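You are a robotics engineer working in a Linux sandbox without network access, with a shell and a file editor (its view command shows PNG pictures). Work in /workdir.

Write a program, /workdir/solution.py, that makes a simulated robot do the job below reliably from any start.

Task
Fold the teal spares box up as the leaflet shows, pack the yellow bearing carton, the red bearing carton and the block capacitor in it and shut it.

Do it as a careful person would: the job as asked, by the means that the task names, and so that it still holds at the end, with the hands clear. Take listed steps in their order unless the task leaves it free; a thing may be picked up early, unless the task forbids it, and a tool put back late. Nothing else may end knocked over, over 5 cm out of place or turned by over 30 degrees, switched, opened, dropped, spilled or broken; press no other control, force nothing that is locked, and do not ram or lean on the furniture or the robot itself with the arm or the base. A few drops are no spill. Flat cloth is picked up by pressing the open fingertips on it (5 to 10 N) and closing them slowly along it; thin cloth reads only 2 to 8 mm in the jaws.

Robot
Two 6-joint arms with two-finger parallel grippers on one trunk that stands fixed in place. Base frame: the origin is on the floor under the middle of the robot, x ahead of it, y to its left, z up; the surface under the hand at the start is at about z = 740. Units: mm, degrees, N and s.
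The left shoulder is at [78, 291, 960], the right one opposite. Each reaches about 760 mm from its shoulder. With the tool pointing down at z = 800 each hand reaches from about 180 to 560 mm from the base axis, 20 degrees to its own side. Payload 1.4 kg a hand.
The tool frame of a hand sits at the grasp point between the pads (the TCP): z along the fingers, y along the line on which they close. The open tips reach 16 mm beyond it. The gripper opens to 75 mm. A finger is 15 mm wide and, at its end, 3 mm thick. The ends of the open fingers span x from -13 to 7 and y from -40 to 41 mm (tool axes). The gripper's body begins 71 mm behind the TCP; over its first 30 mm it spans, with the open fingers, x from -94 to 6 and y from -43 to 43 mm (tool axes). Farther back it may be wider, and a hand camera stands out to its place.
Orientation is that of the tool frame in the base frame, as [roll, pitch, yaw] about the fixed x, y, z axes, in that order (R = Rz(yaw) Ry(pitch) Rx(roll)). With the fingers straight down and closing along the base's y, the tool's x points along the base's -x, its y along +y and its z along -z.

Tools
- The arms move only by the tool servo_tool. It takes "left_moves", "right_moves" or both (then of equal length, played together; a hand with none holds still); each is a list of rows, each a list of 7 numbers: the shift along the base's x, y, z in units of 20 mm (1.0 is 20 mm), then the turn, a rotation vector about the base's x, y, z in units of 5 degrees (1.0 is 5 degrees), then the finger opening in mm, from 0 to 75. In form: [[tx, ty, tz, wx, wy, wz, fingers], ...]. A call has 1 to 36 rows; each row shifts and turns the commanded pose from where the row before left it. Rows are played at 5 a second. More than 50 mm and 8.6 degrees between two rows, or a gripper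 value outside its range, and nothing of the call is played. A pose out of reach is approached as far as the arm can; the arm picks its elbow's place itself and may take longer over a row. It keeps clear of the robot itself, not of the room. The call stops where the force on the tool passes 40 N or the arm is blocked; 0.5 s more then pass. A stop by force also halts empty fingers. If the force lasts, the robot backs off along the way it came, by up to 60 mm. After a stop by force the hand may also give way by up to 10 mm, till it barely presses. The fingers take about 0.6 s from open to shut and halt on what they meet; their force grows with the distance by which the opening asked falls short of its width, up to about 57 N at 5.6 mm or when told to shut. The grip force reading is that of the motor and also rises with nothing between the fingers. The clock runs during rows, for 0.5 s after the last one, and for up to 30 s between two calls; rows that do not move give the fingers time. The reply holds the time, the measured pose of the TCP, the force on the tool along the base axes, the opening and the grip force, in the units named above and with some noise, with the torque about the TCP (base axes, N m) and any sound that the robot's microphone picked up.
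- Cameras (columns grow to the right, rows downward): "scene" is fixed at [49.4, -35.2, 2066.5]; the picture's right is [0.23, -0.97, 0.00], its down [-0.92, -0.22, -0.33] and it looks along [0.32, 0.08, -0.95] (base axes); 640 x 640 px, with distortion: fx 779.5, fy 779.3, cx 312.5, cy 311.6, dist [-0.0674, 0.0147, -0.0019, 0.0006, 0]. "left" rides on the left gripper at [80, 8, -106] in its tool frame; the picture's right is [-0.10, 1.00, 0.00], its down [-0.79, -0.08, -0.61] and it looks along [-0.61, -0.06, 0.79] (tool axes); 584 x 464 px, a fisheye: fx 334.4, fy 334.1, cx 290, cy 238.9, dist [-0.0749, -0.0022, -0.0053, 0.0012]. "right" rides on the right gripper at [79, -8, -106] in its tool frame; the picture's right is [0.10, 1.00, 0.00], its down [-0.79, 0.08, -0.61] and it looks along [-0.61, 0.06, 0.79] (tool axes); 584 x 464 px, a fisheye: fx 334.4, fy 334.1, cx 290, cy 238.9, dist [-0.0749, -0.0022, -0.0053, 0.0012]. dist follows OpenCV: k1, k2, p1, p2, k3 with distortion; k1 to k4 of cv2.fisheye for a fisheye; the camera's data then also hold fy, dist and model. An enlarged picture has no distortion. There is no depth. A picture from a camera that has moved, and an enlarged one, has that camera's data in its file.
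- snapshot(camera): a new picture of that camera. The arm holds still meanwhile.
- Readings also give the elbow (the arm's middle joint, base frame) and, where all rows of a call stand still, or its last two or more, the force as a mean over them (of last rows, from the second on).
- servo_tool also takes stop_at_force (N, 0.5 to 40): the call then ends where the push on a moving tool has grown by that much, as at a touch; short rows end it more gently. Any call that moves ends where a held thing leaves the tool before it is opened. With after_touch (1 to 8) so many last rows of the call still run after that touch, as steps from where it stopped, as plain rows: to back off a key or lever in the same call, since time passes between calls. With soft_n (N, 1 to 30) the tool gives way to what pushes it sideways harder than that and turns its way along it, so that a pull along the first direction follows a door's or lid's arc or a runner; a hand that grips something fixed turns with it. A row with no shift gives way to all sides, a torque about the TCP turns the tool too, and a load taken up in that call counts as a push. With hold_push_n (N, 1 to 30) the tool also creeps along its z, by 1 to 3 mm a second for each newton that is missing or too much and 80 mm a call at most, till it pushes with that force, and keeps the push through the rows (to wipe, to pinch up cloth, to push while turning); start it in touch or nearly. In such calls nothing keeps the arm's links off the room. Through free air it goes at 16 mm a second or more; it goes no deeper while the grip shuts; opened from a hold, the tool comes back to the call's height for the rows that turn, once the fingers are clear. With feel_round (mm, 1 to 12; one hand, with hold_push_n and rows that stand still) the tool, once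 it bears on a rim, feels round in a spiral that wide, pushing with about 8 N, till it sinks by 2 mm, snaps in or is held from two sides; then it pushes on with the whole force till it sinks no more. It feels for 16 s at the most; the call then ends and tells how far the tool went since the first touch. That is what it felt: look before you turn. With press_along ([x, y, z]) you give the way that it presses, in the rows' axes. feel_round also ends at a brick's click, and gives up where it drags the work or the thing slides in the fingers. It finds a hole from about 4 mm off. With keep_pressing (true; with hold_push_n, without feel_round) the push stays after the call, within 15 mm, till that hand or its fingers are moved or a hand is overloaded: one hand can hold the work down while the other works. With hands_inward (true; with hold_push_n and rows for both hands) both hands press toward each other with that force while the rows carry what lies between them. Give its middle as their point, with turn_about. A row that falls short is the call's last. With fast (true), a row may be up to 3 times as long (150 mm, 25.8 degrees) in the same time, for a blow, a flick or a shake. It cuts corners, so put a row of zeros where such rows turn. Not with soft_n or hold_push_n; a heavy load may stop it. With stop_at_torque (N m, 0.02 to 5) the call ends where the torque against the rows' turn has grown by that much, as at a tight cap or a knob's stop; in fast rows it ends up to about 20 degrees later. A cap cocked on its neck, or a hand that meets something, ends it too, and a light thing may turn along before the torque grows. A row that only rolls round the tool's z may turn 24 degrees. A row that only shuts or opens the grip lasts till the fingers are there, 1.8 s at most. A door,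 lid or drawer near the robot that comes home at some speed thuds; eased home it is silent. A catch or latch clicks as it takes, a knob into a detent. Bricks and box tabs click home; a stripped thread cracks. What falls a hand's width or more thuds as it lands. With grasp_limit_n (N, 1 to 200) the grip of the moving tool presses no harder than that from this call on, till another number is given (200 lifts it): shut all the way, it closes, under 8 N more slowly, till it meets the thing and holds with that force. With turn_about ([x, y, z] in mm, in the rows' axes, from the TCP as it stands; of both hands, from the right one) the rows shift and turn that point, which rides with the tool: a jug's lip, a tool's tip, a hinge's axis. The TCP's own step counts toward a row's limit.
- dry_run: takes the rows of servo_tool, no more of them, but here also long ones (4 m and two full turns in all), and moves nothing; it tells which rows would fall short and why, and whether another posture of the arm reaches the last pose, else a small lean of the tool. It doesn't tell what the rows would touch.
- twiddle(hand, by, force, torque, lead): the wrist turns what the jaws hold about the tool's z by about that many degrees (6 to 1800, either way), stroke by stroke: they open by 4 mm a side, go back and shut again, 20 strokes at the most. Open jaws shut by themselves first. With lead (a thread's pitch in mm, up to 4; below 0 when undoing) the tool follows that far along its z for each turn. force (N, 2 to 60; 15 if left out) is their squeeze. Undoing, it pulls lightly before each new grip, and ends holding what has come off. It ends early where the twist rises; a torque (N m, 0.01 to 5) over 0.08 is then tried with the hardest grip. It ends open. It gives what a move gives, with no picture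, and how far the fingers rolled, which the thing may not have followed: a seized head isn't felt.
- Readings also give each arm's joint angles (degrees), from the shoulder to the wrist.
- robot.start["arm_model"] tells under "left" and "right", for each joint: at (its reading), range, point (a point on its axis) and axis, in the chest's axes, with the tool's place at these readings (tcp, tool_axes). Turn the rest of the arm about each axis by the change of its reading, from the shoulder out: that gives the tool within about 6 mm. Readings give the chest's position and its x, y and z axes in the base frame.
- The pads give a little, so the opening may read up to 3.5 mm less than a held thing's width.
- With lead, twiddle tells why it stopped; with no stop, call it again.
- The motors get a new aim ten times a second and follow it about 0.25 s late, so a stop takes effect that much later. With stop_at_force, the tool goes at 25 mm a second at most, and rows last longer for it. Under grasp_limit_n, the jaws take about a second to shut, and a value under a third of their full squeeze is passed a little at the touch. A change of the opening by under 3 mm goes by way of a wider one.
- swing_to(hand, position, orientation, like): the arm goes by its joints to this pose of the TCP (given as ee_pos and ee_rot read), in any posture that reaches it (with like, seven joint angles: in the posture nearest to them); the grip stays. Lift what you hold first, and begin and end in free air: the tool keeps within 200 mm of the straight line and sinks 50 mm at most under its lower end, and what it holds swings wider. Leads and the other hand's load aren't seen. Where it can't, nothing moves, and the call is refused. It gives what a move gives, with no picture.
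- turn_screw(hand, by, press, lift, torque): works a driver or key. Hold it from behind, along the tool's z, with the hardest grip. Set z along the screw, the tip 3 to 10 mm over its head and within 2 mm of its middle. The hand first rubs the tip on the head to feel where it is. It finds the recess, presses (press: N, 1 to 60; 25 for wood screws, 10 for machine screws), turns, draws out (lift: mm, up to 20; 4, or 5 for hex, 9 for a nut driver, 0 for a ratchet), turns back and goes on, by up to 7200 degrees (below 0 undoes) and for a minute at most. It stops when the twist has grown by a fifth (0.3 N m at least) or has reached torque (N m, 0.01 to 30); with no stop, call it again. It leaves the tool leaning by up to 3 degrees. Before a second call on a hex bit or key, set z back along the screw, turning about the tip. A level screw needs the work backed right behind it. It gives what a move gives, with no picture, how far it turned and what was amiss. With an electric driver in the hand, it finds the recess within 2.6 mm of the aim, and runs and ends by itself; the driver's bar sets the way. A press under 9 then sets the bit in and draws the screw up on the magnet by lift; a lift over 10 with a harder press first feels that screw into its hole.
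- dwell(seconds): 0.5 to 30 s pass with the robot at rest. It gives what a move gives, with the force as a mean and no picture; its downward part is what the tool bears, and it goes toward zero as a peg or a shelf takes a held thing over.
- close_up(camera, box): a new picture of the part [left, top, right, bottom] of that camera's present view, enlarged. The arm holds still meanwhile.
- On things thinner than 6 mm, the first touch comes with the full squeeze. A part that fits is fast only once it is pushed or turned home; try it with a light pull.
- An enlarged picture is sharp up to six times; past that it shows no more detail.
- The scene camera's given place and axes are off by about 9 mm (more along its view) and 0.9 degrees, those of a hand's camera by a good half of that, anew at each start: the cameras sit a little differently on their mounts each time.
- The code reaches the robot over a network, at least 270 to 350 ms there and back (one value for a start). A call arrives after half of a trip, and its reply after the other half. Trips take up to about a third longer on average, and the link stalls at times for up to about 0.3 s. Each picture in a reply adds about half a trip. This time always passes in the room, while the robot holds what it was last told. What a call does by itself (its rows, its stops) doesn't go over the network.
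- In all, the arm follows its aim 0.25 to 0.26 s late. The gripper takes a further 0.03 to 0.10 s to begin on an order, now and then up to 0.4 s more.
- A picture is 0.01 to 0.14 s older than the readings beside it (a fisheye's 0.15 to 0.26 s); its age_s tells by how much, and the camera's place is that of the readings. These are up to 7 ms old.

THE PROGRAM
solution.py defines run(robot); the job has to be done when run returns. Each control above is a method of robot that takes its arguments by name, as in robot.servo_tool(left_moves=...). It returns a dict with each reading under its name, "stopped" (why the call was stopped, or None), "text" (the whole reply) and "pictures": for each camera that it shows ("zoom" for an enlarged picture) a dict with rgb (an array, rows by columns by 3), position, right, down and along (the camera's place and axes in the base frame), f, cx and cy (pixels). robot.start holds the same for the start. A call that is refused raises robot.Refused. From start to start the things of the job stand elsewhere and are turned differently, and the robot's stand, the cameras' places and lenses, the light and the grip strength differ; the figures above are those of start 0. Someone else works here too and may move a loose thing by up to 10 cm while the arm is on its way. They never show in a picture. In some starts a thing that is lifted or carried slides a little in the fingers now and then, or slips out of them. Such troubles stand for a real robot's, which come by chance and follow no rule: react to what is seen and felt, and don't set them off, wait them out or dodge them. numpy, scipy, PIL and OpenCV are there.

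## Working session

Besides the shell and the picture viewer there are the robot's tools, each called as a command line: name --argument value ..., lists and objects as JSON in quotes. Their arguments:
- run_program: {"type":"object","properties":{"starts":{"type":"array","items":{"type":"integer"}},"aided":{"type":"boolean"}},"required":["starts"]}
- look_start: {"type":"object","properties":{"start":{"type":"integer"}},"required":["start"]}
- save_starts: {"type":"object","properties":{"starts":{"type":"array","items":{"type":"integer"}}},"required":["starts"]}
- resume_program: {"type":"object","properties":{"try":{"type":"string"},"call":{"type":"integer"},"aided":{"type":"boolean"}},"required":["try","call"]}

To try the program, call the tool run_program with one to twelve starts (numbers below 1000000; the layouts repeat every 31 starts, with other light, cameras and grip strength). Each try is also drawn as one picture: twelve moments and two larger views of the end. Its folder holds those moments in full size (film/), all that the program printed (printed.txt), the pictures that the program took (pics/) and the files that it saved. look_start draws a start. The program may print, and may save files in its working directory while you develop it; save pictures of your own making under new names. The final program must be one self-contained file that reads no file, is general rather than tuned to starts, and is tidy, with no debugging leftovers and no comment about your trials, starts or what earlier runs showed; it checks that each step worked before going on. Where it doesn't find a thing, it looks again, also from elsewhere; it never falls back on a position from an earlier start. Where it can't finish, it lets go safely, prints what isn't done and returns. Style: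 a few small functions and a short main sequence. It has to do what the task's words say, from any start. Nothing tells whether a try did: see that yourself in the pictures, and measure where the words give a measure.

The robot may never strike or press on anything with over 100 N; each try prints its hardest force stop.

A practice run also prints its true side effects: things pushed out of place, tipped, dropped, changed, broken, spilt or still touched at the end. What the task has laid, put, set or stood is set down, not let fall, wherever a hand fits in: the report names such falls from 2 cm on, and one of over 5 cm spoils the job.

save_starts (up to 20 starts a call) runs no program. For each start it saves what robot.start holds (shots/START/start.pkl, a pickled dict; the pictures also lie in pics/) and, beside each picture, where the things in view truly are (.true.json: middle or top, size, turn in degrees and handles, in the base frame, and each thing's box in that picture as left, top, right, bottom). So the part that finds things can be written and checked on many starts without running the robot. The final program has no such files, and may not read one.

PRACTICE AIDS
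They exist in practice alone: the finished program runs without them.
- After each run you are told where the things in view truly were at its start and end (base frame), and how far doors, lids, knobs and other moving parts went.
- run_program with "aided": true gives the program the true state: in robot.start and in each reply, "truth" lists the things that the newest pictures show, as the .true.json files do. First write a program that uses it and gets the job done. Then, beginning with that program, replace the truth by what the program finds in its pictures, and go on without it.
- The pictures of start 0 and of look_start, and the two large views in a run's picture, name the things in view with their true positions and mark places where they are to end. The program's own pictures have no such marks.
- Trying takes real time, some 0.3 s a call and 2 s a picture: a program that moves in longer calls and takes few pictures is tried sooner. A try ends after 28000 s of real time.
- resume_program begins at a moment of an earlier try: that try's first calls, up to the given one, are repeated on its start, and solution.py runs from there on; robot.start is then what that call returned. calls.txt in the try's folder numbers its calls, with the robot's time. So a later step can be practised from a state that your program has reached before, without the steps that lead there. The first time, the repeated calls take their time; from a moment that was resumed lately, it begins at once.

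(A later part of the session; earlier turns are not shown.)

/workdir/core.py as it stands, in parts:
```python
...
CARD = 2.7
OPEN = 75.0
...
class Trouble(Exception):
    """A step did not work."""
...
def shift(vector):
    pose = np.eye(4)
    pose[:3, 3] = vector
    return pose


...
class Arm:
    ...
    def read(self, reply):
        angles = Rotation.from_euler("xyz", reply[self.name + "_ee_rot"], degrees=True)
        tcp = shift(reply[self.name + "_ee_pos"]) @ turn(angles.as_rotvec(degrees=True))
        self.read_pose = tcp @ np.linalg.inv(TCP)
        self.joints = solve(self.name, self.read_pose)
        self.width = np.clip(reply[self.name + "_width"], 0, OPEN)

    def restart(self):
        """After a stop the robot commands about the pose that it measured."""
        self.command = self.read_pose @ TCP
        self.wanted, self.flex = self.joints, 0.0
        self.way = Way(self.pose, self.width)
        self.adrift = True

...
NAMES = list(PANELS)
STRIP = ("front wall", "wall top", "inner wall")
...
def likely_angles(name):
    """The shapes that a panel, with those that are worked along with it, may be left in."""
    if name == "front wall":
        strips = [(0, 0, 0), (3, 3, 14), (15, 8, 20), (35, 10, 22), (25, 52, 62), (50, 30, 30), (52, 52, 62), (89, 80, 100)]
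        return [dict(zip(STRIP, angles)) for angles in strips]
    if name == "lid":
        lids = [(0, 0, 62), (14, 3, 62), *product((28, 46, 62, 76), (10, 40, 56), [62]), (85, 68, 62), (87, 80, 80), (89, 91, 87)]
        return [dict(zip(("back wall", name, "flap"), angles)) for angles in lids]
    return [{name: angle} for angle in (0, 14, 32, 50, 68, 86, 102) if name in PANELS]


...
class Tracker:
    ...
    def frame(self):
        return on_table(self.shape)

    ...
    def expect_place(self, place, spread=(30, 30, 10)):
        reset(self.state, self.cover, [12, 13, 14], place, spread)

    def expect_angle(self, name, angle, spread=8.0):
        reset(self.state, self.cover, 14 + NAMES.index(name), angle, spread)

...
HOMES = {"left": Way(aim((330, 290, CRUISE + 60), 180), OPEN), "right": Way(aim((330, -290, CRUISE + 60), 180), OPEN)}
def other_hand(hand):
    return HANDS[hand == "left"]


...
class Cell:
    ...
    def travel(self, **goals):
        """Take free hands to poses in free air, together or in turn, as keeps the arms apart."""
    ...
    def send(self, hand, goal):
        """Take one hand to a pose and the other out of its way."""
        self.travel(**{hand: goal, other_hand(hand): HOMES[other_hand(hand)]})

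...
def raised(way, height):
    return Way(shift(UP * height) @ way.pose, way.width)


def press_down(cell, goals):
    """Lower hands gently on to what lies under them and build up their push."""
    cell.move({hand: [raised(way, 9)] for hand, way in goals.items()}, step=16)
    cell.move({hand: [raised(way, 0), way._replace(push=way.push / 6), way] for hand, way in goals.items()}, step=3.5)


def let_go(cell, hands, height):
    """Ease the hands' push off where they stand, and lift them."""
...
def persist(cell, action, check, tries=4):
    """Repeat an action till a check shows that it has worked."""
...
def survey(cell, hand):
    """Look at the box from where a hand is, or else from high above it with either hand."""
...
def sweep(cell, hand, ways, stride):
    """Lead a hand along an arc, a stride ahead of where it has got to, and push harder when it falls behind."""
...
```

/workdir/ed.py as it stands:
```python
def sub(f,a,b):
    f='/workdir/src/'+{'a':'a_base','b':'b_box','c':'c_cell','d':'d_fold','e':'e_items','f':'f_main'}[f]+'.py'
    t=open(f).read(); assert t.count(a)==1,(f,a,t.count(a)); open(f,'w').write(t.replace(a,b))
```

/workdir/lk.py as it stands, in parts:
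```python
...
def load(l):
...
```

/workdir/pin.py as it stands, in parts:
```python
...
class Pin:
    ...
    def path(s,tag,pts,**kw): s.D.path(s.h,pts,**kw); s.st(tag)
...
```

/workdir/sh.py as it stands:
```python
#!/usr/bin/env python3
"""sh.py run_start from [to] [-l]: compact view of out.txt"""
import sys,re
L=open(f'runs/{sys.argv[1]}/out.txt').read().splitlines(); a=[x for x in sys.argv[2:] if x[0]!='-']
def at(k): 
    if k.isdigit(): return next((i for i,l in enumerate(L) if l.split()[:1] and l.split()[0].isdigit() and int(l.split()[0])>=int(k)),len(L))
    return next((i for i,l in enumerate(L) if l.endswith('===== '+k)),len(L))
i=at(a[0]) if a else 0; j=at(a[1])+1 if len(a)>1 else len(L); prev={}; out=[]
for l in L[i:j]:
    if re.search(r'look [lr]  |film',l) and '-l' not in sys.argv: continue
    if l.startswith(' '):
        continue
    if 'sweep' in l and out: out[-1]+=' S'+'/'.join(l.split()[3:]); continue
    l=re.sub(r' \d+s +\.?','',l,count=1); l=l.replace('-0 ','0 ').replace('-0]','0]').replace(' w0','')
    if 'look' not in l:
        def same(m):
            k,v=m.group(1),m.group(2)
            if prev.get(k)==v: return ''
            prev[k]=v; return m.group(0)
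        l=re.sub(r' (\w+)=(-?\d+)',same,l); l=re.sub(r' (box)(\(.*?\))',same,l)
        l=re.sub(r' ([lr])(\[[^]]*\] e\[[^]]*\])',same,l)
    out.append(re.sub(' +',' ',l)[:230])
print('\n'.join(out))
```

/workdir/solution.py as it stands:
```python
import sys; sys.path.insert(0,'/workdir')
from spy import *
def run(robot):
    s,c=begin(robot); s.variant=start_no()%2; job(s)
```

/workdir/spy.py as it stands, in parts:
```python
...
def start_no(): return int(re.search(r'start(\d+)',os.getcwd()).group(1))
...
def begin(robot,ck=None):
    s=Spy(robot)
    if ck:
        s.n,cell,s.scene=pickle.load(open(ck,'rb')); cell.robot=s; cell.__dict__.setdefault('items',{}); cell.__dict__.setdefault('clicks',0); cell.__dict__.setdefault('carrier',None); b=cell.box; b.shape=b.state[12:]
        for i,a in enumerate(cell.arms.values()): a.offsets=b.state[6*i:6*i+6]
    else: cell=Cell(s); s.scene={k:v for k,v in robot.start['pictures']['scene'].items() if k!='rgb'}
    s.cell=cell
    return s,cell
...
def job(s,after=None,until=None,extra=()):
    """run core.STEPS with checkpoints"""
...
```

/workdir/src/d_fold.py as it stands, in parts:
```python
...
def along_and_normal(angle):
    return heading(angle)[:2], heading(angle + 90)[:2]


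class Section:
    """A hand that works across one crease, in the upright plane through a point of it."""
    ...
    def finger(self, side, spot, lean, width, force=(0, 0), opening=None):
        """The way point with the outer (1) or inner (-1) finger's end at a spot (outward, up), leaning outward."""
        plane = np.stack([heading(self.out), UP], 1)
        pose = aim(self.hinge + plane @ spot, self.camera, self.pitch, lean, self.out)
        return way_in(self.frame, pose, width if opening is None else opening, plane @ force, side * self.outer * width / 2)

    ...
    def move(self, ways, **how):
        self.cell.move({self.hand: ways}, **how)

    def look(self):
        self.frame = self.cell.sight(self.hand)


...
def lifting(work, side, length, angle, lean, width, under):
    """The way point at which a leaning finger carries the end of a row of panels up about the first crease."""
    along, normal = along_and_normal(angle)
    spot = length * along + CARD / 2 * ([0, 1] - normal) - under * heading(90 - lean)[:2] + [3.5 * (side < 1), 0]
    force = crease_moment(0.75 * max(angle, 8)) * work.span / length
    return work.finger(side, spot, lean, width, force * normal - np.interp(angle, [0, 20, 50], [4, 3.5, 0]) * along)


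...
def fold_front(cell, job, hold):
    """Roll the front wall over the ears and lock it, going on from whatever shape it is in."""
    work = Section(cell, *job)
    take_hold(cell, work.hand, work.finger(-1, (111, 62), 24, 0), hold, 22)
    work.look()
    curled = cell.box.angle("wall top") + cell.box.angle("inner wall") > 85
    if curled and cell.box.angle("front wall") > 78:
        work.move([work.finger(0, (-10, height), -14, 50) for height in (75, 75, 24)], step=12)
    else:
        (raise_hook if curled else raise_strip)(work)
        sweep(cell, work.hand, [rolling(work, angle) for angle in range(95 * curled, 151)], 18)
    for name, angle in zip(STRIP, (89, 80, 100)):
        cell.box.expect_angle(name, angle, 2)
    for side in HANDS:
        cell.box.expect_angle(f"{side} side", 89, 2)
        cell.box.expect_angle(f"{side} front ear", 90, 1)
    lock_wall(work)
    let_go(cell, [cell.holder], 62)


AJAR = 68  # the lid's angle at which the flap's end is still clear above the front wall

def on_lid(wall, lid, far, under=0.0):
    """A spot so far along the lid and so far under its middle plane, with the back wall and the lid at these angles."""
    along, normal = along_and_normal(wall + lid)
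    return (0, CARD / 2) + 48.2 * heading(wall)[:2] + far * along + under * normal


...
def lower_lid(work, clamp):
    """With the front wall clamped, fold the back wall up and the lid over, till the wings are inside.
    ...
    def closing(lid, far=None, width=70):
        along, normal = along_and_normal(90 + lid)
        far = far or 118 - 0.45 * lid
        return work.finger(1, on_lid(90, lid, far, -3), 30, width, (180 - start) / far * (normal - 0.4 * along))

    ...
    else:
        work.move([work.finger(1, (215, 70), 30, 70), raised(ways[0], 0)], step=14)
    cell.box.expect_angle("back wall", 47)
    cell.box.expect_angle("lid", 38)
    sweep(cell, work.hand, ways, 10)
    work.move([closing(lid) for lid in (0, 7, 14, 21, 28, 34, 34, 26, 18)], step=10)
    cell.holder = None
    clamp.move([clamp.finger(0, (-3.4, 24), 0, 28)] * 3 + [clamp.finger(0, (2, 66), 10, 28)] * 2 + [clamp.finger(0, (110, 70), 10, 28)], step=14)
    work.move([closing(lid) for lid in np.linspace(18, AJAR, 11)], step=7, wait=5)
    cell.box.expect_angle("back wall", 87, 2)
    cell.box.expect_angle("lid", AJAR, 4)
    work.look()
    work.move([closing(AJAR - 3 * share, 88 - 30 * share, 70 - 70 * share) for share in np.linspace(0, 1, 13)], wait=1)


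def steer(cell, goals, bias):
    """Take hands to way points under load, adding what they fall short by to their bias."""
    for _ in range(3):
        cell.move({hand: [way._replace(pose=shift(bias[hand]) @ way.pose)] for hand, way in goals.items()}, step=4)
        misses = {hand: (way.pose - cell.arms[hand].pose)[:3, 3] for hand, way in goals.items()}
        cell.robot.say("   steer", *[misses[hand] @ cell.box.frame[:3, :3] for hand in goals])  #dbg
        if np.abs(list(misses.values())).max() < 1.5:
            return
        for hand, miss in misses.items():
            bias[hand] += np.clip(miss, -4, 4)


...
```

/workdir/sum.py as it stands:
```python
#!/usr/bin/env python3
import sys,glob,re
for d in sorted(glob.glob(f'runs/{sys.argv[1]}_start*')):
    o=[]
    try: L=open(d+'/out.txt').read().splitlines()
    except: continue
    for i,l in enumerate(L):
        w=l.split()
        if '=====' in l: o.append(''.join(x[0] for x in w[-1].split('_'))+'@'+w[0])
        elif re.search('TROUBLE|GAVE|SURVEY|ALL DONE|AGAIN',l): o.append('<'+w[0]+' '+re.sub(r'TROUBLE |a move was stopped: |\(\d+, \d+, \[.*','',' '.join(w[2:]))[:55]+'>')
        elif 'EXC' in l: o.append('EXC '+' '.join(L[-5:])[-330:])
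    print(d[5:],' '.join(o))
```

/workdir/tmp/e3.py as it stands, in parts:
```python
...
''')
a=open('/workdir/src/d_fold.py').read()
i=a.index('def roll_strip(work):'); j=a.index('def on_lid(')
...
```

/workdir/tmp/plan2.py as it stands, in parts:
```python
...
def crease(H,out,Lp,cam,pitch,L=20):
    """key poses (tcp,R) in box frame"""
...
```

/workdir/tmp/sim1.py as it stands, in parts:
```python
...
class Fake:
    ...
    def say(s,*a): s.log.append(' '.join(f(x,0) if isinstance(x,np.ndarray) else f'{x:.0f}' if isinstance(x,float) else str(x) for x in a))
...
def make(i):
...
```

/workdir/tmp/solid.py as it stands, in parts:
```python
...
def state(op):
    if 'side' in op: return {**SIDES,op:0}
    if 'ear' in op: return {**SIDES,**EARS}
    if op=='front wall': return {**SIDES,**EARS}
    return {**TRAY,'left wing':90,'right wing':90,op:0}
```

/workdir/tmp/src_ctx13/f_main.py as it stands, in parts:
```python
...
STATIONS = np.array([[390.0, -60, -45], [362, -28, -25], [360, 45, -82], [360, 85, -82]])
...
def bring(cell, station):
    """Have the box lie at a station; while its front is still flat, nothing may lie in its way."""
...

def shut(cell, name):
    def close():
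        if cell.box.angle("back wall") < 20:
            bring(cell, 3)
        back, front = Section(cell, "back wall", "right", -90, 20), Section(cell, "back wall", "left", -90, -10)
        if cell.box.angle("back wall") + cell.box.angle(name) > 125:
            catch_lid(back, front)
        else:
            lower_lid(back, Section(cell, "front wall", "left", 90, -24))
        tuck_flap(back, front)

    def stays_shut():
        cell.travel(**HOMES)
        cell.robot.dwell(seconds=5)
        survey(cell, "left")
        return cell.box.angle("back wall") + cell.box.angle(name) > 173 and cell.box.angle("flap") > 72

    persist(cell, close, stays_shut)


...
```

View /workdir/tmp/a.png

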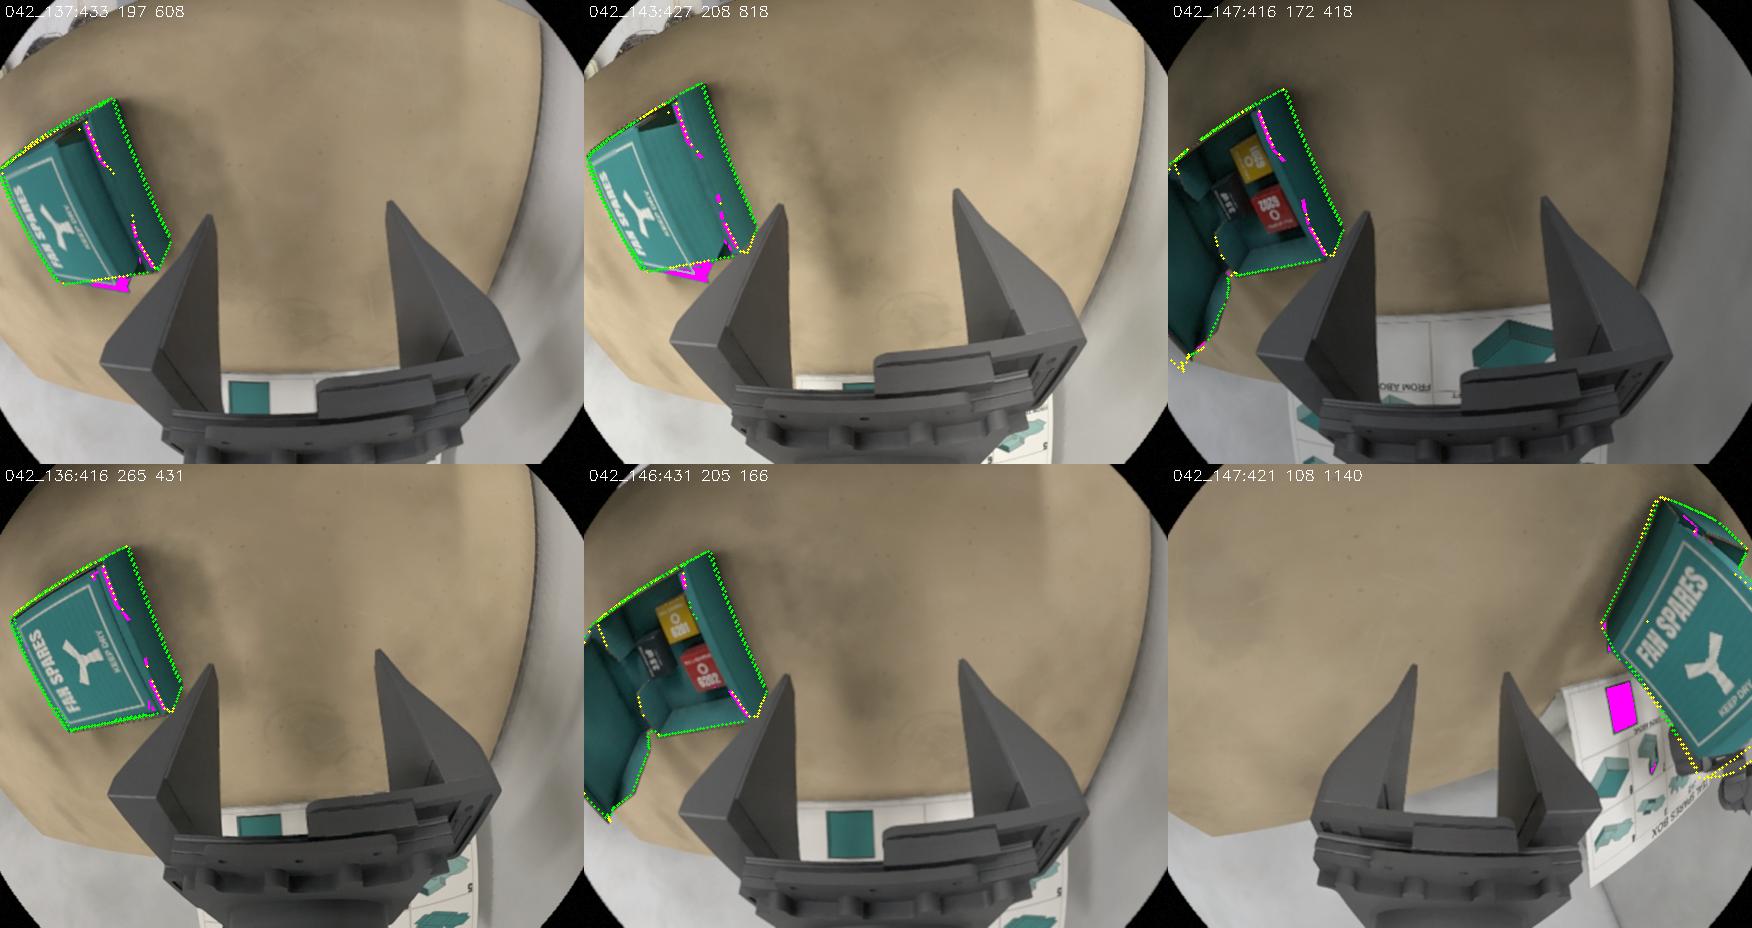

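```bash
cd /workdir && python3 - <<'E'
from ed import sub
t=open('src/d_fold.py').read()
i=t.index('def steer(cell, goals, bias):')
t=t[:i]+'''def plant(work, lean):
    """Plant the shut fingers on the table at the foot of a wall, as a stop for the box."""
    work.cell.travel(**{work.hand: work.finger(0, (28, 70), lean, 0)})
    work.look()
    press_down(work.cell, {work.hand: work.finger(0, (5, 0), lean, 0, (0, -18))})
    work.cell.holder = work.hand


def lower_sprung_lid(work, stop):
    """Push a back wall that has sprung back upright again, and go on over its crease to hold the lid ajar."""
    cell = work.cell
    cell.travel(**{work.hand: work.finger(0, (85, 70), 30, 0)})
    plant(stop, 40)
    work.look()
    ways = [lifting(work, -1, 48, angle, 30, 0, 12) for angle in np.arange(min(cell.box.angle("back wall"), 80) - 14, 91)]
    work.move([work.finger(0, (70, 30), 30, 0), raised(ways[0], 0)], step=10)
    sweep(cell, work.hand, ways, 14)
    work.move([work.finger(0, on_lid(90, lid, far, -4), 30, 0, force) for lid, far, force in
               ((52, 3, (-5, -1)), (55, 20, (-4, -2)), (62, 40, (-3, -3)), (AJAR - 3, 58, (-1, -3)))], step=4, wait=1)
    cell.box.expect_angle("back wall", 87, 2)
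    cell.box.expect_angle("lid", AJAR, 4)
    let_go(cell, [stop.hand], 10)
    stop.move([stop.finger(0, (110, 70), 25, 0)], step=14)


def steer(work, way, bias):
    """Take a hand to a way point under load, adding what it falls short by to a bias; return how high it stays."""
    across = work.frame[:3, 1]
    for _ in range(4):
        work.move([way._replace(pose=shift(bias) @ way.pose)], step=4)
        miss = (way.pose - work.cell.arms[work.hand].pose)[:3, 3]
        miss -= across * (across @ miss)
        work.cell.robot.say("   steer", miss @ work.frame[:3, :3], bias @ work.frame[:3, :3])  #dbg
        if np.abs(miss).max() < 1.2 or np.abs(bias + miss).max() > 22:
            break
        bias += np.clip(0.8 * miss, -4, 4)
    return -miss[2]


def straddling(work, lid, far, push=0.0):
    """The way point with one finger on the lid and the other in front of the flap, so far from the lid's crease."""
    along, normal = along_and_normal(87 + lid)
    return work.finger(-1, on_lid(87, lid, far, 24), 66 - lid, 56, 1.5 * normal - push * along)


def tuck_flap(back, front):
    """With the box stopped from behind, hold the lid ajar, bend the flap just enough and lower it into the box."""
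    cell, bias = back.cell, np.zeros(3)
    cell.travel(**{front.hand: raised(straddling(front, AJAR, 190), 25)})
    front.look()
    front.move([raised(straddling(front, AJAR, 162), 20), straddling(front, AJAR, 162)], wait=1)
    let_go(cell, [back.hand], 20)
    plant(back, 20)
    steer(front, straddling(front, AJAR, 158), bias)
    cell.box.expect_angle("lid", AJAR, 4)
    front.look()
    front.move([straddling(front, AJAR, far, push) for far, push in ((146, 0), (138, 4))], step=4)
    for far in (131, 128.5, 126, 123.5):
        steer(front, straddling(front, AJAR, far, 6.5), bias)
        steer(front, straddling(front, 75, far, 6.5), bias)
        if steer(front, straddling(front, 82, far, 6.5), bias.copy()) < 4.5:
            front.move([straddling(front, 82, far + 4, 2)], step=2)
            return
    raise Trouble("the flap would not go inside")


def press_lid(work):
    """Press the lid home with the finger that rests on it."""
    def pressing_at(lid, lean, force):
        return work.finger(1, on_lid(87, lid, 100, -CARD / 2), lean, 56, (0, -force))

    work.move([pressing_at(82, 8, 1.5), pressing_at(88, 6, 4)], step=5)
    steer(work, pressing_at(93, 4, 4), np.zeros(3))
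    work.move([work.cell.arms[work.hand].way], wait=10)
    for name, angle, spread in (("back wall", 87.5, 1), ("lid", 91, 8), ("flap", 86, 1)):
        work.cell.box.expect_angle(name, angle, spread)
    let_go(work.cell, [work.hand], 60)
    let_go(work.cell, [other_hand(work.hand)], 90)
'''
open('src/d_fold.py','w').write(t)
sub('d','AJAR = 68 ','AJAR = 71 ')
sub('d','''    work.move([closing(lid) for lid in np.linspace(18, AJAR, 11)], step=7, wait=5)
    cell.box.expect_angle("back wall", 87, 2)
    cell.box.expect_angle("lid", AJAR, 4)
    work.look()
    work.move([closing(AJAR - 3 * share, 88 - 30 * share, 70 - 70 * share) for share in np.linspace(0, 1, 13)], wait=1)
''','''    cell.box.guesses = likely_angles("lid")
    work.move([closing(lid) for lid in np.linspace(18, 68, 11)], step=7, wait=5)
    cell.box.expect_angle("back wall", 87, 2)
    cell.box.expect_angle("lid", AJAR, 4)
    work.move([closing(68 - 3 * share, 88 - 33 * share, 70 - 70 * share) for share in np.linspace(0, 1, 13)], wait=1)
''')
sub('b','''    if name == "lid":
        lids = [(0, 0, 62), (14, 3, 62), *product((28, 46, 62, 76), (10, 40, 56), [62]), (85, 68, 62), (87, 80, 80), (89, 91, 87)]
        return [dict(zip(("back wall", name, "flap"), angles)) for angles in lids]
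''','''    lids = {"back wall": [(0, 0, 62), (14, 3, 62), *product((28, 46, 62), (4, 16), [62])],
            "lid": [(50, 50, 58), (64, 52, 58), (80, 58, 58), (86, 70, 62), (86, 78, 90), (87, 86, 35), (88, 93, 86)]}
    if name in lids:
        return [dict(zip(("back wall", "lid", "flap"), angles)) for angles in lids[name]]
''')
t=open('src/f_main.py').read()
i=t.index('def shut(cell, name):'); j=t.index('STEPS = ')
t=t[:i]+'''def shut(cell, _):
    def close():
        wall, lid = cell.box.angle("back wall"), cell.box.angle("lid")
        if wall < 20:
            bring(cell, 3)
        back, clamp = Section(cell, "back wall", "right", -90, 20), Section(cell, "front wall", "left", 90, -24)
        if lid < 30:
            lower_lid(back, clamp)
        elif wall + lid < 145:
            lower_sprung_lid(back, clamp)
        front = Section(cell, "back wall", "left", -90, -10)
        tuck_flap(back, front)
        press_lid(front)

    def stays_shut():
        cell.send("left", Section(cell, "front wall", "left", 0, 30).finger(0, (90, 30), 0, OPEN))
        cell.robot.dwell(seconds=8)
        survey(cell, "left")
        return cell.box.angle("back wall") + cell.box.angle("lid") > 175 and cell.box.angle("flap") > 72

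    cell.box.guesses = likely_angles("back wall")
    persist(cell, close, stays_shut)


'''+t[j:]
open('src/f_main.py','w').write(t)
sub('d','(89, 80, 100)','(89, 85, 94)')
sub('b','(89, 80, 100)','(89, 85, 94)')
E
./build.py && cat > tmp/sim5.py <<'E'
"""offline: lid kinematics"""
from sim1 import *
O=np.load('/workdir/tmp/offs.npy'); rng=np.random.default_rng(1)
for k in range(6):
  for st in ((0,0),(50,50)):
    c=make(k); c.box.state[:12]=O[k%len(O)]
    for a in c.arms.values(): a.restart()
    c.travel(**HOMES); c.box.expect_place(STATIONS[3]+rng.uniform(-1,1,3)*[14,14,5]); c.robot.log=[]; c.clicks=2
    for n in NAMES[1:]: c.box.expect_angle(n,{'back wall':st[0],'lid':st[1],'flap':62}.get(n,90))
    c.worst=[99,99]
    try: shut(c,'lid')
    except Trouble as e: print('FAIL',e)
    print(k,st,np.round(c.worst)); print('\n'.join([l[:170] for l in c.robot.log if '!!' in l][:4]))
E
cd tmp && python3 sim5.py
```

```text
0 (0, 0) [27.  8.]

0 (50, 50) [37. 13.]

1 (0, 0) [39.  8.]

1 (50, 50) [38. 17.]

2 (0, 0) [30. 10.]

2 (50, 50) [27. 15.]

3 (0, 0) [25. 12.]

3 (50, 50) [25. 19.]

4 (0, 0) [32.  8.]

4 (50, 50) [35. 18.]

5 (0, 0) [26. 10.]

5 (50, 50) [32. 17.]
```

```bash
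cd /workdir && cat > dev_res.py <<'E'
import sys; sys.path.insert(0,'/workdir')
from spy import *
def run(robot):
    s,c=begin(robot,f'/workdir/runs/042_start{start_no()}/ck_block_capacitor.pkl')
    for n,a in zip(STRIP,(89,85,94)): c.box.expect_angle(n,a,2)
    job(s,after='block_capacitor')
E
cp dev_res.py solution.py; grep -n "^358\|^357\|^359" runs/042_start147/calls.txt; head -3 runs/042_start147/calls.txt
```

```text
357:357 853.6 s servo_tool
358:358 854.0 s snapshot
359:359 859.8 s servo_tool
1 1.8 s swing_to
2 2.9 s swing_to
3 5.5 s servo_tool
```

resume_program --try "042_start147" --call 358 --aided true

```text
start 147: the program ran to its end; ended at 1323 s after 119 calls; force stops 0; side effects: none; picture: runs/043_start147/film.png
truly, at the start (base frame, mm): teal spares box middle [467.0, -171.0, 741.0], turned -85.0 degrees; bearing carton middle [292.0, 84.0, 748.0], turned -123.0 degrees; teal spares box inside top [469.0, -171.0, 743.0], turned -85.0 degrees; bearing carton middle [400.0, 79.0, 748.0], turned -147.0 degrees; block capacitor middle [462.0, -390.0, 750.0], turned 5.0 degrees; teal spares box inner wall middle [317.0, -184.0, 741.0], turned to 0.0 degrees (shut 90.0, open 0.0); teal spares box wall top middle [344.0, -182.0, 741.0], turned to -0.0 degrees (shut 90.0, open 0.0); teal spares box front wall middle [372.0, -179.0, 741.0], turned to -0.0 degrees (shut 90.0, open 0.0); teal spares box right front ear middle [379.0, -280.0, 741.0], turned to -0.0 degrees (shut 90.0, open 0.0); teal spares box left front ear middle [361.0, -79.0, 741.0], turned to -0.0 degrees (shut 90.0, open 0.0); teal spares box right side middle [476.0, -271.0, 741.0], turned to -0.0 degrees (shut 90.0, open 0.0); teal spares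 box left side middle [458.0, -70.0, 741.0], turned to -0.0 degrees (shut 90.0, open 0.0); teal spares box back wall middle [562.0, -162.0, 741.0], turned to -0.0 degrees (shut 90.0, open 0.0); teal spares box right back ear middle [571.0, -262.0, 741.0], turned to 0.0 degrees (shut 90.0, open 0.0); teal spares box left back ear middle [553.0, -62.0, 741.0], turned to 0.0 degrees (shut 90.0, open 0.0); teal spares box lid middle [653.0, -154.0, 741.0], turned to 0.0 degrees (shut 90.0, open 0.0)
truly, at the end (base frame, mm): teal spares box middle [361.0, 205.0, 741.0], turned 169.0 degrees; bearing carton middle [339.0, 225.0, 751.0], turned 169.0 degrees; teal spares box inside top [361.0, 203.0, 743.0], turned 169.0 degrees; bearing carton middle [394.0, 211.0, 751.0], turned -99.0 degrees; block capacitor middle [395.0, 153.0, 753.0], turned 171.0 degrees; teal spares box wall top middle [374.0, 272.0, 790.0], turned to 87.2 degrees (shut 90.0, open 0.0); teal spares box right front ear middle [327.0, 281.0, 766.0], turned to 89.6 degrees (shut 90.0, open 0.0); teal spares box inner wall middle [373.0, 268.0, 766.0], turned to 91.9 degrees (shut 90.0, open 0.0); teal spares box front wall middle [374.0, 275.0, 766.0], turned to 89.4 degrees (shut 90.0, open 0.0); teal spares box lid flap middle [347.0, 129.0, 922.0], turned to 54.2 degrees (shut 90.0, open 0.0); teal spares box right side middle [286.0, 219.0, 766.0], turned to 89.1 degrees (shut 90.0, open 0.0); teal spares box right lid wing middle [277.0, 140.0, 847.0], turned to 94.3 degrees (shut 90.0, open 0.0); teal spares box lid middle [343.0, 109.0, 845.0], turned to 42.7 degrees (shut 90.0, open 0.0); teal spares box left side middle [437.0, 190.0, 766.0], turned to 89.0 degrees (shut 90.0, open 0.0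); teal spares box left lid wing middle [415.0, 114.0, 847.0], turned to 96.1 degrees (shut 90.0, open 0.0); teal spares box right back ear middle [299.0, 147.0, 766.0], turned to 90.0 degrees (shut 90.0, open 0.0)
truly, parts that move: teal spares box inner wall turns from 90 (shut) to 0 (open) degrees: 0 at the start, 0 to 109.9 on the way, 91.9 at the end; teal spares box wall top turns from 90 (shut) to 0 (open) degrees: -0 at the start, -0.2 to 97.3 on the way, 87.2 at the end; teal spares box front wall turns from 90 (shut) to 0 (open) degrees: -0 at the start, -1.7 to 91.1 on the way, 89.4 at the end; teal spares box right front ear turns from 90 (shut) to 0 (open) degrees: -0 at the start, -16.9 to 155.7 on the way, 89.6 at the end; teal spares box left front ear turns from 90 (shut) to 0 (open) degrees: -0 at the start, -14.9 to 154.9 on the way, 89.6 at the end; teal spares box right side turns from 90 (shut) to 0 (open) degrees: -0 at the start, -0 to 142.1 on the way, 89.1 at the end; teal spares box left side turns from 90 (shut) to 0 (open) degrees: -0 at the start, -0 to 141.7 on the way, 89 at the end; teal spares box back wall turns from 90 (shut) to 0 (open) degrees: -0 at the start, -4.3 to 90.5 on the way, 50.9 at the end
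```

```bash
cd /workdir; ./sum.py 043 | cut -c1-600;  ./sh.py 043_start147 359 412 | cut -c1-200
```

```text
043_start147 <416 the flap would not go inside (128, 0.5, [7])> <421 AGAIN> <435 the box does not show as expected (50, 27.0, [201, 192,> <440 SURVEY (15, 34.4, [194, 194, 203, 64, 52, 58])> <442 AGAIN> <448 the box does not show as expected (0, 231.3, [417, 417,> <453 SURVEY (0, 121.8, [305, 305, 189])> <455 AGAIN> <468 the box does not show as expected (62, 31.0, [208, 208,> <473 SURVEY (0, 152.3, [230, 234, 211, 64, 52, 58])> <475 AGAIN> <475 GAVE UP lid the box does not show as expected>
359 r[281 -1 71] e[0 -1 -1] w40 l[-69 -1 77] e[-1 -1 0] w40 box(361,85,0,-84,t0) wt=88 iw=92 fw=89 lf=54 lfe=90 rfe=90 ls=90 rs=89 rlw=95 llw=97 
360look l 137 1.4 [43 43 27] [349.2 92.4 -84.1] off [1.0 0.5 -0.8 4.5 -2.6 0.5] fw=87 wt=85 iw=94 flap=62 ls=88 lfe=90 lbe=89 lw=96 rs=89 rfe=90 rbe=88 rw=94
361 l[-69 -2 26] e[-1 -2 0] w40 
362 l[-69 -2 24] e[-1 -2 -2] w9 F[0 0 -4] box(362,83,1,-84,t0) fw=90 
363look r 272 0.9 [34 33 24] [360.7 84.2 -83.0] off [0.1 -0.6 0.3 0.2 -0.0 0.5] fw=87 wt=85 iw=94 flap=56 ls=90 lfe=90 lbe=89 lw=96 rs=88 rfe=85 rbe=88 rw=94
364 r[261 -1 16] e[-1 -1 -1] w40 l[-79 -11 24] e[-1 -2 -2] w9 F[0 0 -4] 
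365 r[259 -1 16] e[-4 -1 -2] w2 w9 F[0 0 -4] box(363,83,1,-84,t0) lf=62 
366 r[209 -2 133] w2 F[0 0 2] l[-78 -11 24] w9 F[0 0 -4] box(362,83,2,-84,t1) lf=61 lid=12 
367 r[208 -2 133] e[-3 -2 -1] w2 F[0 0 2] l[-78 -11 24] e[0 -2 -2] w9 F[0 0 -4] 
368 r[250 -1 65] e[-2 -1 -1] w2 l[-77 -11 24] e[0 -2 -2] w9 F[0 0 -4] box(363,82,1,-84,t0) lf=63 lid=2 
369 r[261 -1 109] e[0 -1 -1] w44 l[-78 -11 24] e[0 -2 -2] w9 F[0 0 -4] lf=54 
370 r[232 -1 33] e[-1 -1 -1] w70 w9 F[0 0 -4] 
371 r[194 -1 64] e[-9 -1 3] w70 F[-4 0 0] l[-77 -11 25] e[0 -2 -2] w9 F[2 0 -4] box(363,83,0,-84,t0) lid=4  S10/12/1.0
372 r[178 -2 97] e[-9 -2 1] w70 F[-3 0 0] l[-77 -11 24] e[0 -2 -2] w9 F[1 0 -4] box(363,83,1,-84,t0) lid=8  S22/24/0.9
373 r[160 -3 126] e[-4 -3 0] w70 F[-2 0 0] l[-78 -11 24] e[0 -2 -2] w9 F[1 0 -4] lid=11  S34/35/0.8
374 r[136 -2 148] e[-3 -2 -1] w70 F[-1 0 1] w9 F[1 0 -4] box(363,83,1,-84,t1)  S45/45/0.8
375 r[110 -1 166] e[-2 -1 0] w70 F[-1 0 1] w9 F[1 0 -4] box(362,83,1,-84,t1)  S55/55/0.8
376 r[79 -1 177] e[-3 -1 0] w70 F[-1 0 0] w9 F[1 0 -4] lid=10  S65/66/0.8
377 r[46 0 183] e[-2 0 -1] w70 F[-1 0 0] w9 F[1 0 -4] box(362,83,1,-84,t0)  S76/77/0.8
378 r[32 -1 183] e[-1 -1 -2] w70 F[-1 0 0] w9 F[1 0 -4]  S81/81/0.8
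379 r[10 -3 169] e[0 -3 -6] w70 F[-1 0 -1] w9 F[1 0 -4] lf=55 lid=22 
380 l[-192 -10 72] e[-1 -3 0] w28 box(362,83,0,-84,t0) wt=87 fw=89 bw=88 rbe=90 
381 r[-38 -2 101] e[0 -2 -4] w70 F[0 0 -2] lid=73 lf=54 
382 r[23 -4 72] e[0 -4 -6] F[0 0 -4] box(362,84,0,-85,t0) lid=77 lbe=90 
383 l[-83 -2 127] e[0 -2 0] w56 
384look l 149 0.3 [16] [353.8 88.9 -82.9] off [0.8 0.6 -0.7 4.0 -2.3 -0.2] fw=87 wt=84 iw=94 bw=90 lid=75 flap=55 ls=90 lfe=90 lbe=89 lw=96 rs=89 rfe=85 rbe=88 rw=94
385 l[-60 -4 88] e[-3 -4 -3] w56 F[-1 0 -1] 
386 r[26 -3 97] e[-1 0 0] lid=72 bw=89 
387 r[105 6 71] e[0 -1 -1] 
388look r 181 4.2 [47 47 54] [354.2 89.4 -83.2] off [0.6 -0.8 1.0 0.2 -0.1 0.4] fw=87 wt=84 iw=94 bw=89 lid=72 flap=55 ls=89 lfe=90 lbe=89 lw=96 rs=89 rfe=84 rbe=88 rw=95
389 r[77 -2 9] e[0 -2 -2] 
390 r[75 0 6] e[-1 0 4] F[0 0 -18] 
391 l[-57 -4 87] e[-4 -3 -3] w56 F[-1 0 -1] r[73 -1 6] e[-3 -1 4] F[0 0 -18] bw=88 lid=73 
391steer [3.6 -0.0 2.8] [0.0 0.0 0.0]
392 l[-54 -4 89] e[-4 -3 -3] w56 F[-1 0 -1] r[74 -1 6] e[-3 -1 4] F[0 0 -18] lid=72 
392steer [1.0 -0.0 0.7] [2.9 -0.0 2.3]
393look l 128 0.5 [7] [353.4 89.8 -83.3] off [0.8 0.7 -0.7 4.0 -2.3 -0.2] fw=87 wt=84 iw=94 bw=88 lid=72 flap=55 ls=90 lfe=90 lbe=89 lw=96 rs=89 rfe=84 rbe=88 rw=95
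394 l[-33 0 79] e[2 0 -3] w56 F[3 0 -3] r[73 0 6] e[-4 -1 4] F[-2 0 -18] bw=86 lf=73 rbe=89 lid=79 lbe=89 
395 l[-31 1 79] e[-5 1 -3] w56 F[5 0 -4] r[74 0 6] e[-3 -1 4] F[-3 0 -18] box(363,83,0,-85,t0) lf=75 lid=78 
395steer [2.0 -0.0 0.5] [2.9 0.0 2.3]
396 l[-31 1 79] e[-7 1 -3] w56 F[5 0 -4] r[74 0 6] e[-3 0 4] F[-3 0 -18] 
396steer [2.1 -0.0 0.5] [4.5 0.0 2.6]
397 l[-31 1 79] e[-8 1 -4] w56 F[5 0 -4] F[-3 0 -18] 
397steer [2.1 -0.0 0.8] [6.2 0.0 3.1]
398 l[-30 1 79] e[-10 1 -4] w56 F[5 0 -4] F[-3 0 -18] 
398steer [1.8 -0.0 0.4] [7.8 0.0 3.7]
399 l[-31 1 80] e[-10 1 3] w56 F[6 0 -3] r[74 0 6] e[-3 -1 4] F[-3 0 -18] lf=74 lid=79 
399steer [0.5 -0.0 -7.1] [9.3 0.0 4.0]
400 l[-31 1 79] e[-10 1 7] w56 F[6 0 -3] r[74 0 6] e[-3 0 4] F[-3 0 -18] 
400steer [0.5 -0.0 -6.6] [9.7 0.0 -0.0]
401 l[-31 1 79] e[-11 1 10] w56 F[6 0 -3] F[-3 0 -18] 
401steer [0.5 -0.0 -6.1] [10.1 0.0 -4.0]
402 l[-31 1 78] e[-11 1 14] w56 F[6 0 -3] F[-3 0 -18] 
402steer [0.5 -0.0 -5.5] [10.5 0.0 -8.0]
403 l[-37 -1 70] e[-15 -1 22] w56 F[6 0 -3] r[73 1 6] e[-4 0 4] F[-3 0 -18] lf=76 fw=91 
403steer [4.4 0.0 -9.8] [10.9 0.0 -12.0]
404 l[-36 -1 69] e[-18 -1 25] w56 F[6 0 -3] F[-3 0 -18] 
404steer [3.5 0.0 -9.2] [14.4 0.0 -16.0]
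405 l[-32 -2 74] e[-17 -2 7] w56 F[5 0 -4] r[73 0 6] e[-4 0 4] F[-3 0 -18] lf=74 fw=89 
405steer [6.0 0.0 5.1] [10.9 0.0 -12.0]
406 l[-31 -2 75] e[-20 -2 4] w57 F[5 0 -4] F[-3 0 -18] 
406steer [5.0 0.0 4.2] [15.0 0.1 -8.0]
407 l[-31 -2 75] e[-23 -2 1] w57 F[5 0 -4] F[-3 0 -18] fw=90 
407steer [4.5 0.0 3.9] [18.9 0.1 -4.7]
408 l[-31 -1 76] e[-22 -1 9] w57 F[6 0 -3] F[-3 0 -18] fw=89 
408steer [3.0 0.0 -4.5] [18.9 0.1 -4.7]
409 l[-30 -2 75] e[-24 -2 12] w56 F[6 0 -3] r[73 1 6] e[-4 0 4] F[-3 0 -18] 
409steer [2.4 0.0 -3.6] [21.3 0.1 -8.3]
410 l[-31 0 78] e[-22 0 27] w56 F[6 0 -3] r[73 0 6] e[-4 0 4] F[-3 0 -18] llw=96 
410steer [1.1 0.0 -18.4] [21.3 0.1 -8.3]
411 l[-30 -2 75] e[-27 -2 5] w56 F[5 0 -4] r[73 1 6] e[-4 0 4] F[-3 0 -18] 
411steer [6.1 0.0 3.0] [21.3 0.1 -8.3]
412 l[-30 -1 76] e[-26 -2 13] w56 F[6 0 -3] r[73 0 6] e[-4 0 4] F[-3 0 -18] 
```

```bash
cd /workdir && ./sh.py 043_start147 416 443 | cut -c1-220 | grep -v steer; ./lk.py 043_147:384 043_147:388 043_147:393 043_147:421 043_147:424 043_147:427
```

```text
416 l[-31 -1 77] e[-28 -1 27] w56 F[6 0 -3] r[73 0 6] e[-4 0 4] F[-3 0 -18] box(363,83,0,-85,t0) bw=86 lf=74 rbe=89 wt=87 lbe=89 lid=79 iw=92 fw=89 rfe=90 lfe=90 llw=96 
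416TROUBLE the flap would not go inside (128, 0.5, [7])
418 l[-41 -3 82] e[-9 -3 -3] w69 r[72 0 214] e[-1 -1 -1] w12 box(363,88,0,-85,t0) lf=70 lid=75 rlw=94 rs=89 ls=90 
419 l[-163 -3 32] e[-2 -3 -1] w75 r[375 -70 144] e[0 -2 -1] w75 lbe=90 bw=48 
421look l 63 1.3 [26 50 50 58] [353.7 91.9 -83.4] off [0.7 0.3 -0.2 4.1 -2.0 -0.1] fw=87 wt=84 iw=94 bw=47 lid=47 flap=58 ls=90 lfe=90 lbe=89 lw=97 rs=90 rfe=84 rbe=88 rw=94
421AGAIN
422 r[155 -1 71] e[-1 -1 -1] lid=44 
423 l[-101 -2 72] e[-2 -2 -1] 
424look l 178 1.2 [16] [353.4 93.6 -84.0] off [0.7 0.2 -0.3 3.8 -2.1 -0.1] fw=87 wt=84 iw=94 bw=47 lid=44 flap=55 ls=89 lfe=90 lbe=89 lw=96 rs=89 rfe=83 rbe=88 rw=94
425 l[-78 0 11] e[-2 0 -1] 
426 l[-78 -1 3] e[-2 -1 1] F[0 0 -18] 
427look r 150 0.7 [10] [353.1 93.9 -84.0] off [0.8 -0.8 1.0 0.3 0.0 0.5] fw=87 wt=84 iw=94 bw=46 lid=45 flap=54 ls=89 lfe=90 lbe=89 lw=96 rs=89 rfe=83 rbe=88 rw=93
428 r[109 0 17] e[-1 0 0] l[-78 0 3] e[-2 -1 1] F[0 0 -18] 
429 r[79 11 51] e[-24 11 24] F[-5 0 4] l[-78 -1 3] e[-2 -1 1] F[3 0 -18] box(366,91,8,-83,t6) bw=74  S14/49/1.0
430 r[70 3 44] e[0 3 3] F[-4 0 0] F[2 0 -18] box(362,91,4,-86,t3) bw=90 rbe=90  S58/58/0.8
431 r[65 -20 41] e[46 -20 -36] F[-1 0 -3] l[-79 0 3] e[-2 -1 1] F[0 0 -18] box(350,92,1,-95,t0) 
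432 l[-90 -5 6] e[-11 -5 -7] box(347,103,3,-94,t2) 
433 l[-183 0 73] e[-2 0 0] box(348,141,0,-91,t0) bw=64 
434 l[-86 -3 126] e[-2 -3 -1] w56 box(349,142,0,-91,t0) lf=55 
435TROUBLE the box does not show as expected (50, 27.0, [201, 192, 149, 80, 58, 58])
437 l[-87 -5 125] e[-2 -2 -1] w68 r[39 -16 214] e[0 -1 -1] w12 box(349,151,0,-92,t0) 
438 l[-164 -3 32] e[-3 -3 -2] w75 r[380 -64 144] e[1 -1 -1] w75 bw=51 
440SURVEY (15, 34.4, [194, 194, 203, 64, 52, 58])
441 l[-23 -1 214] e[-3 -1 -1] w75 w75 
442look l 116 18.1 [200 187 122 80 58 58] [336.4 73.6 -92.4] off [0.7 0.3 -0.0 3.7 -2.1 -0.0] fw=86 wt=84 iw=94 bw=67 lid=65 flap=52 ls=89 lfe=90 lbe=89 lw=96 rs=89 rfe=83 rbe=88 rw=92
442AGAIN
443 r[156 -1 71] e[-1 -1 -1] 
043_147 384 left ok (149, 0.3, [16]) [354 89 -83] rfe=85/90
043_147 388 right ok (181, 4.2, [47, 47, 54]) [354 89 -83] rfe=84/90
043_147 393 left ok (128, 0.5, [7]) [353 90 -83] rfe=84/90
043_147 421 left ok (63, 1.3, [26, 50, 50, 58]) [354 92 -83] lid=47/75 flap=58/70 rfe=84/90
043_147 424 left ok (178, 1.2, [16]) [353 94 -84] flap=55/70 rfe=83/90
043_147 427 right ok (150, 0.7, [10]) [353 94 -84] flap=54/70 rfe=83/90
```

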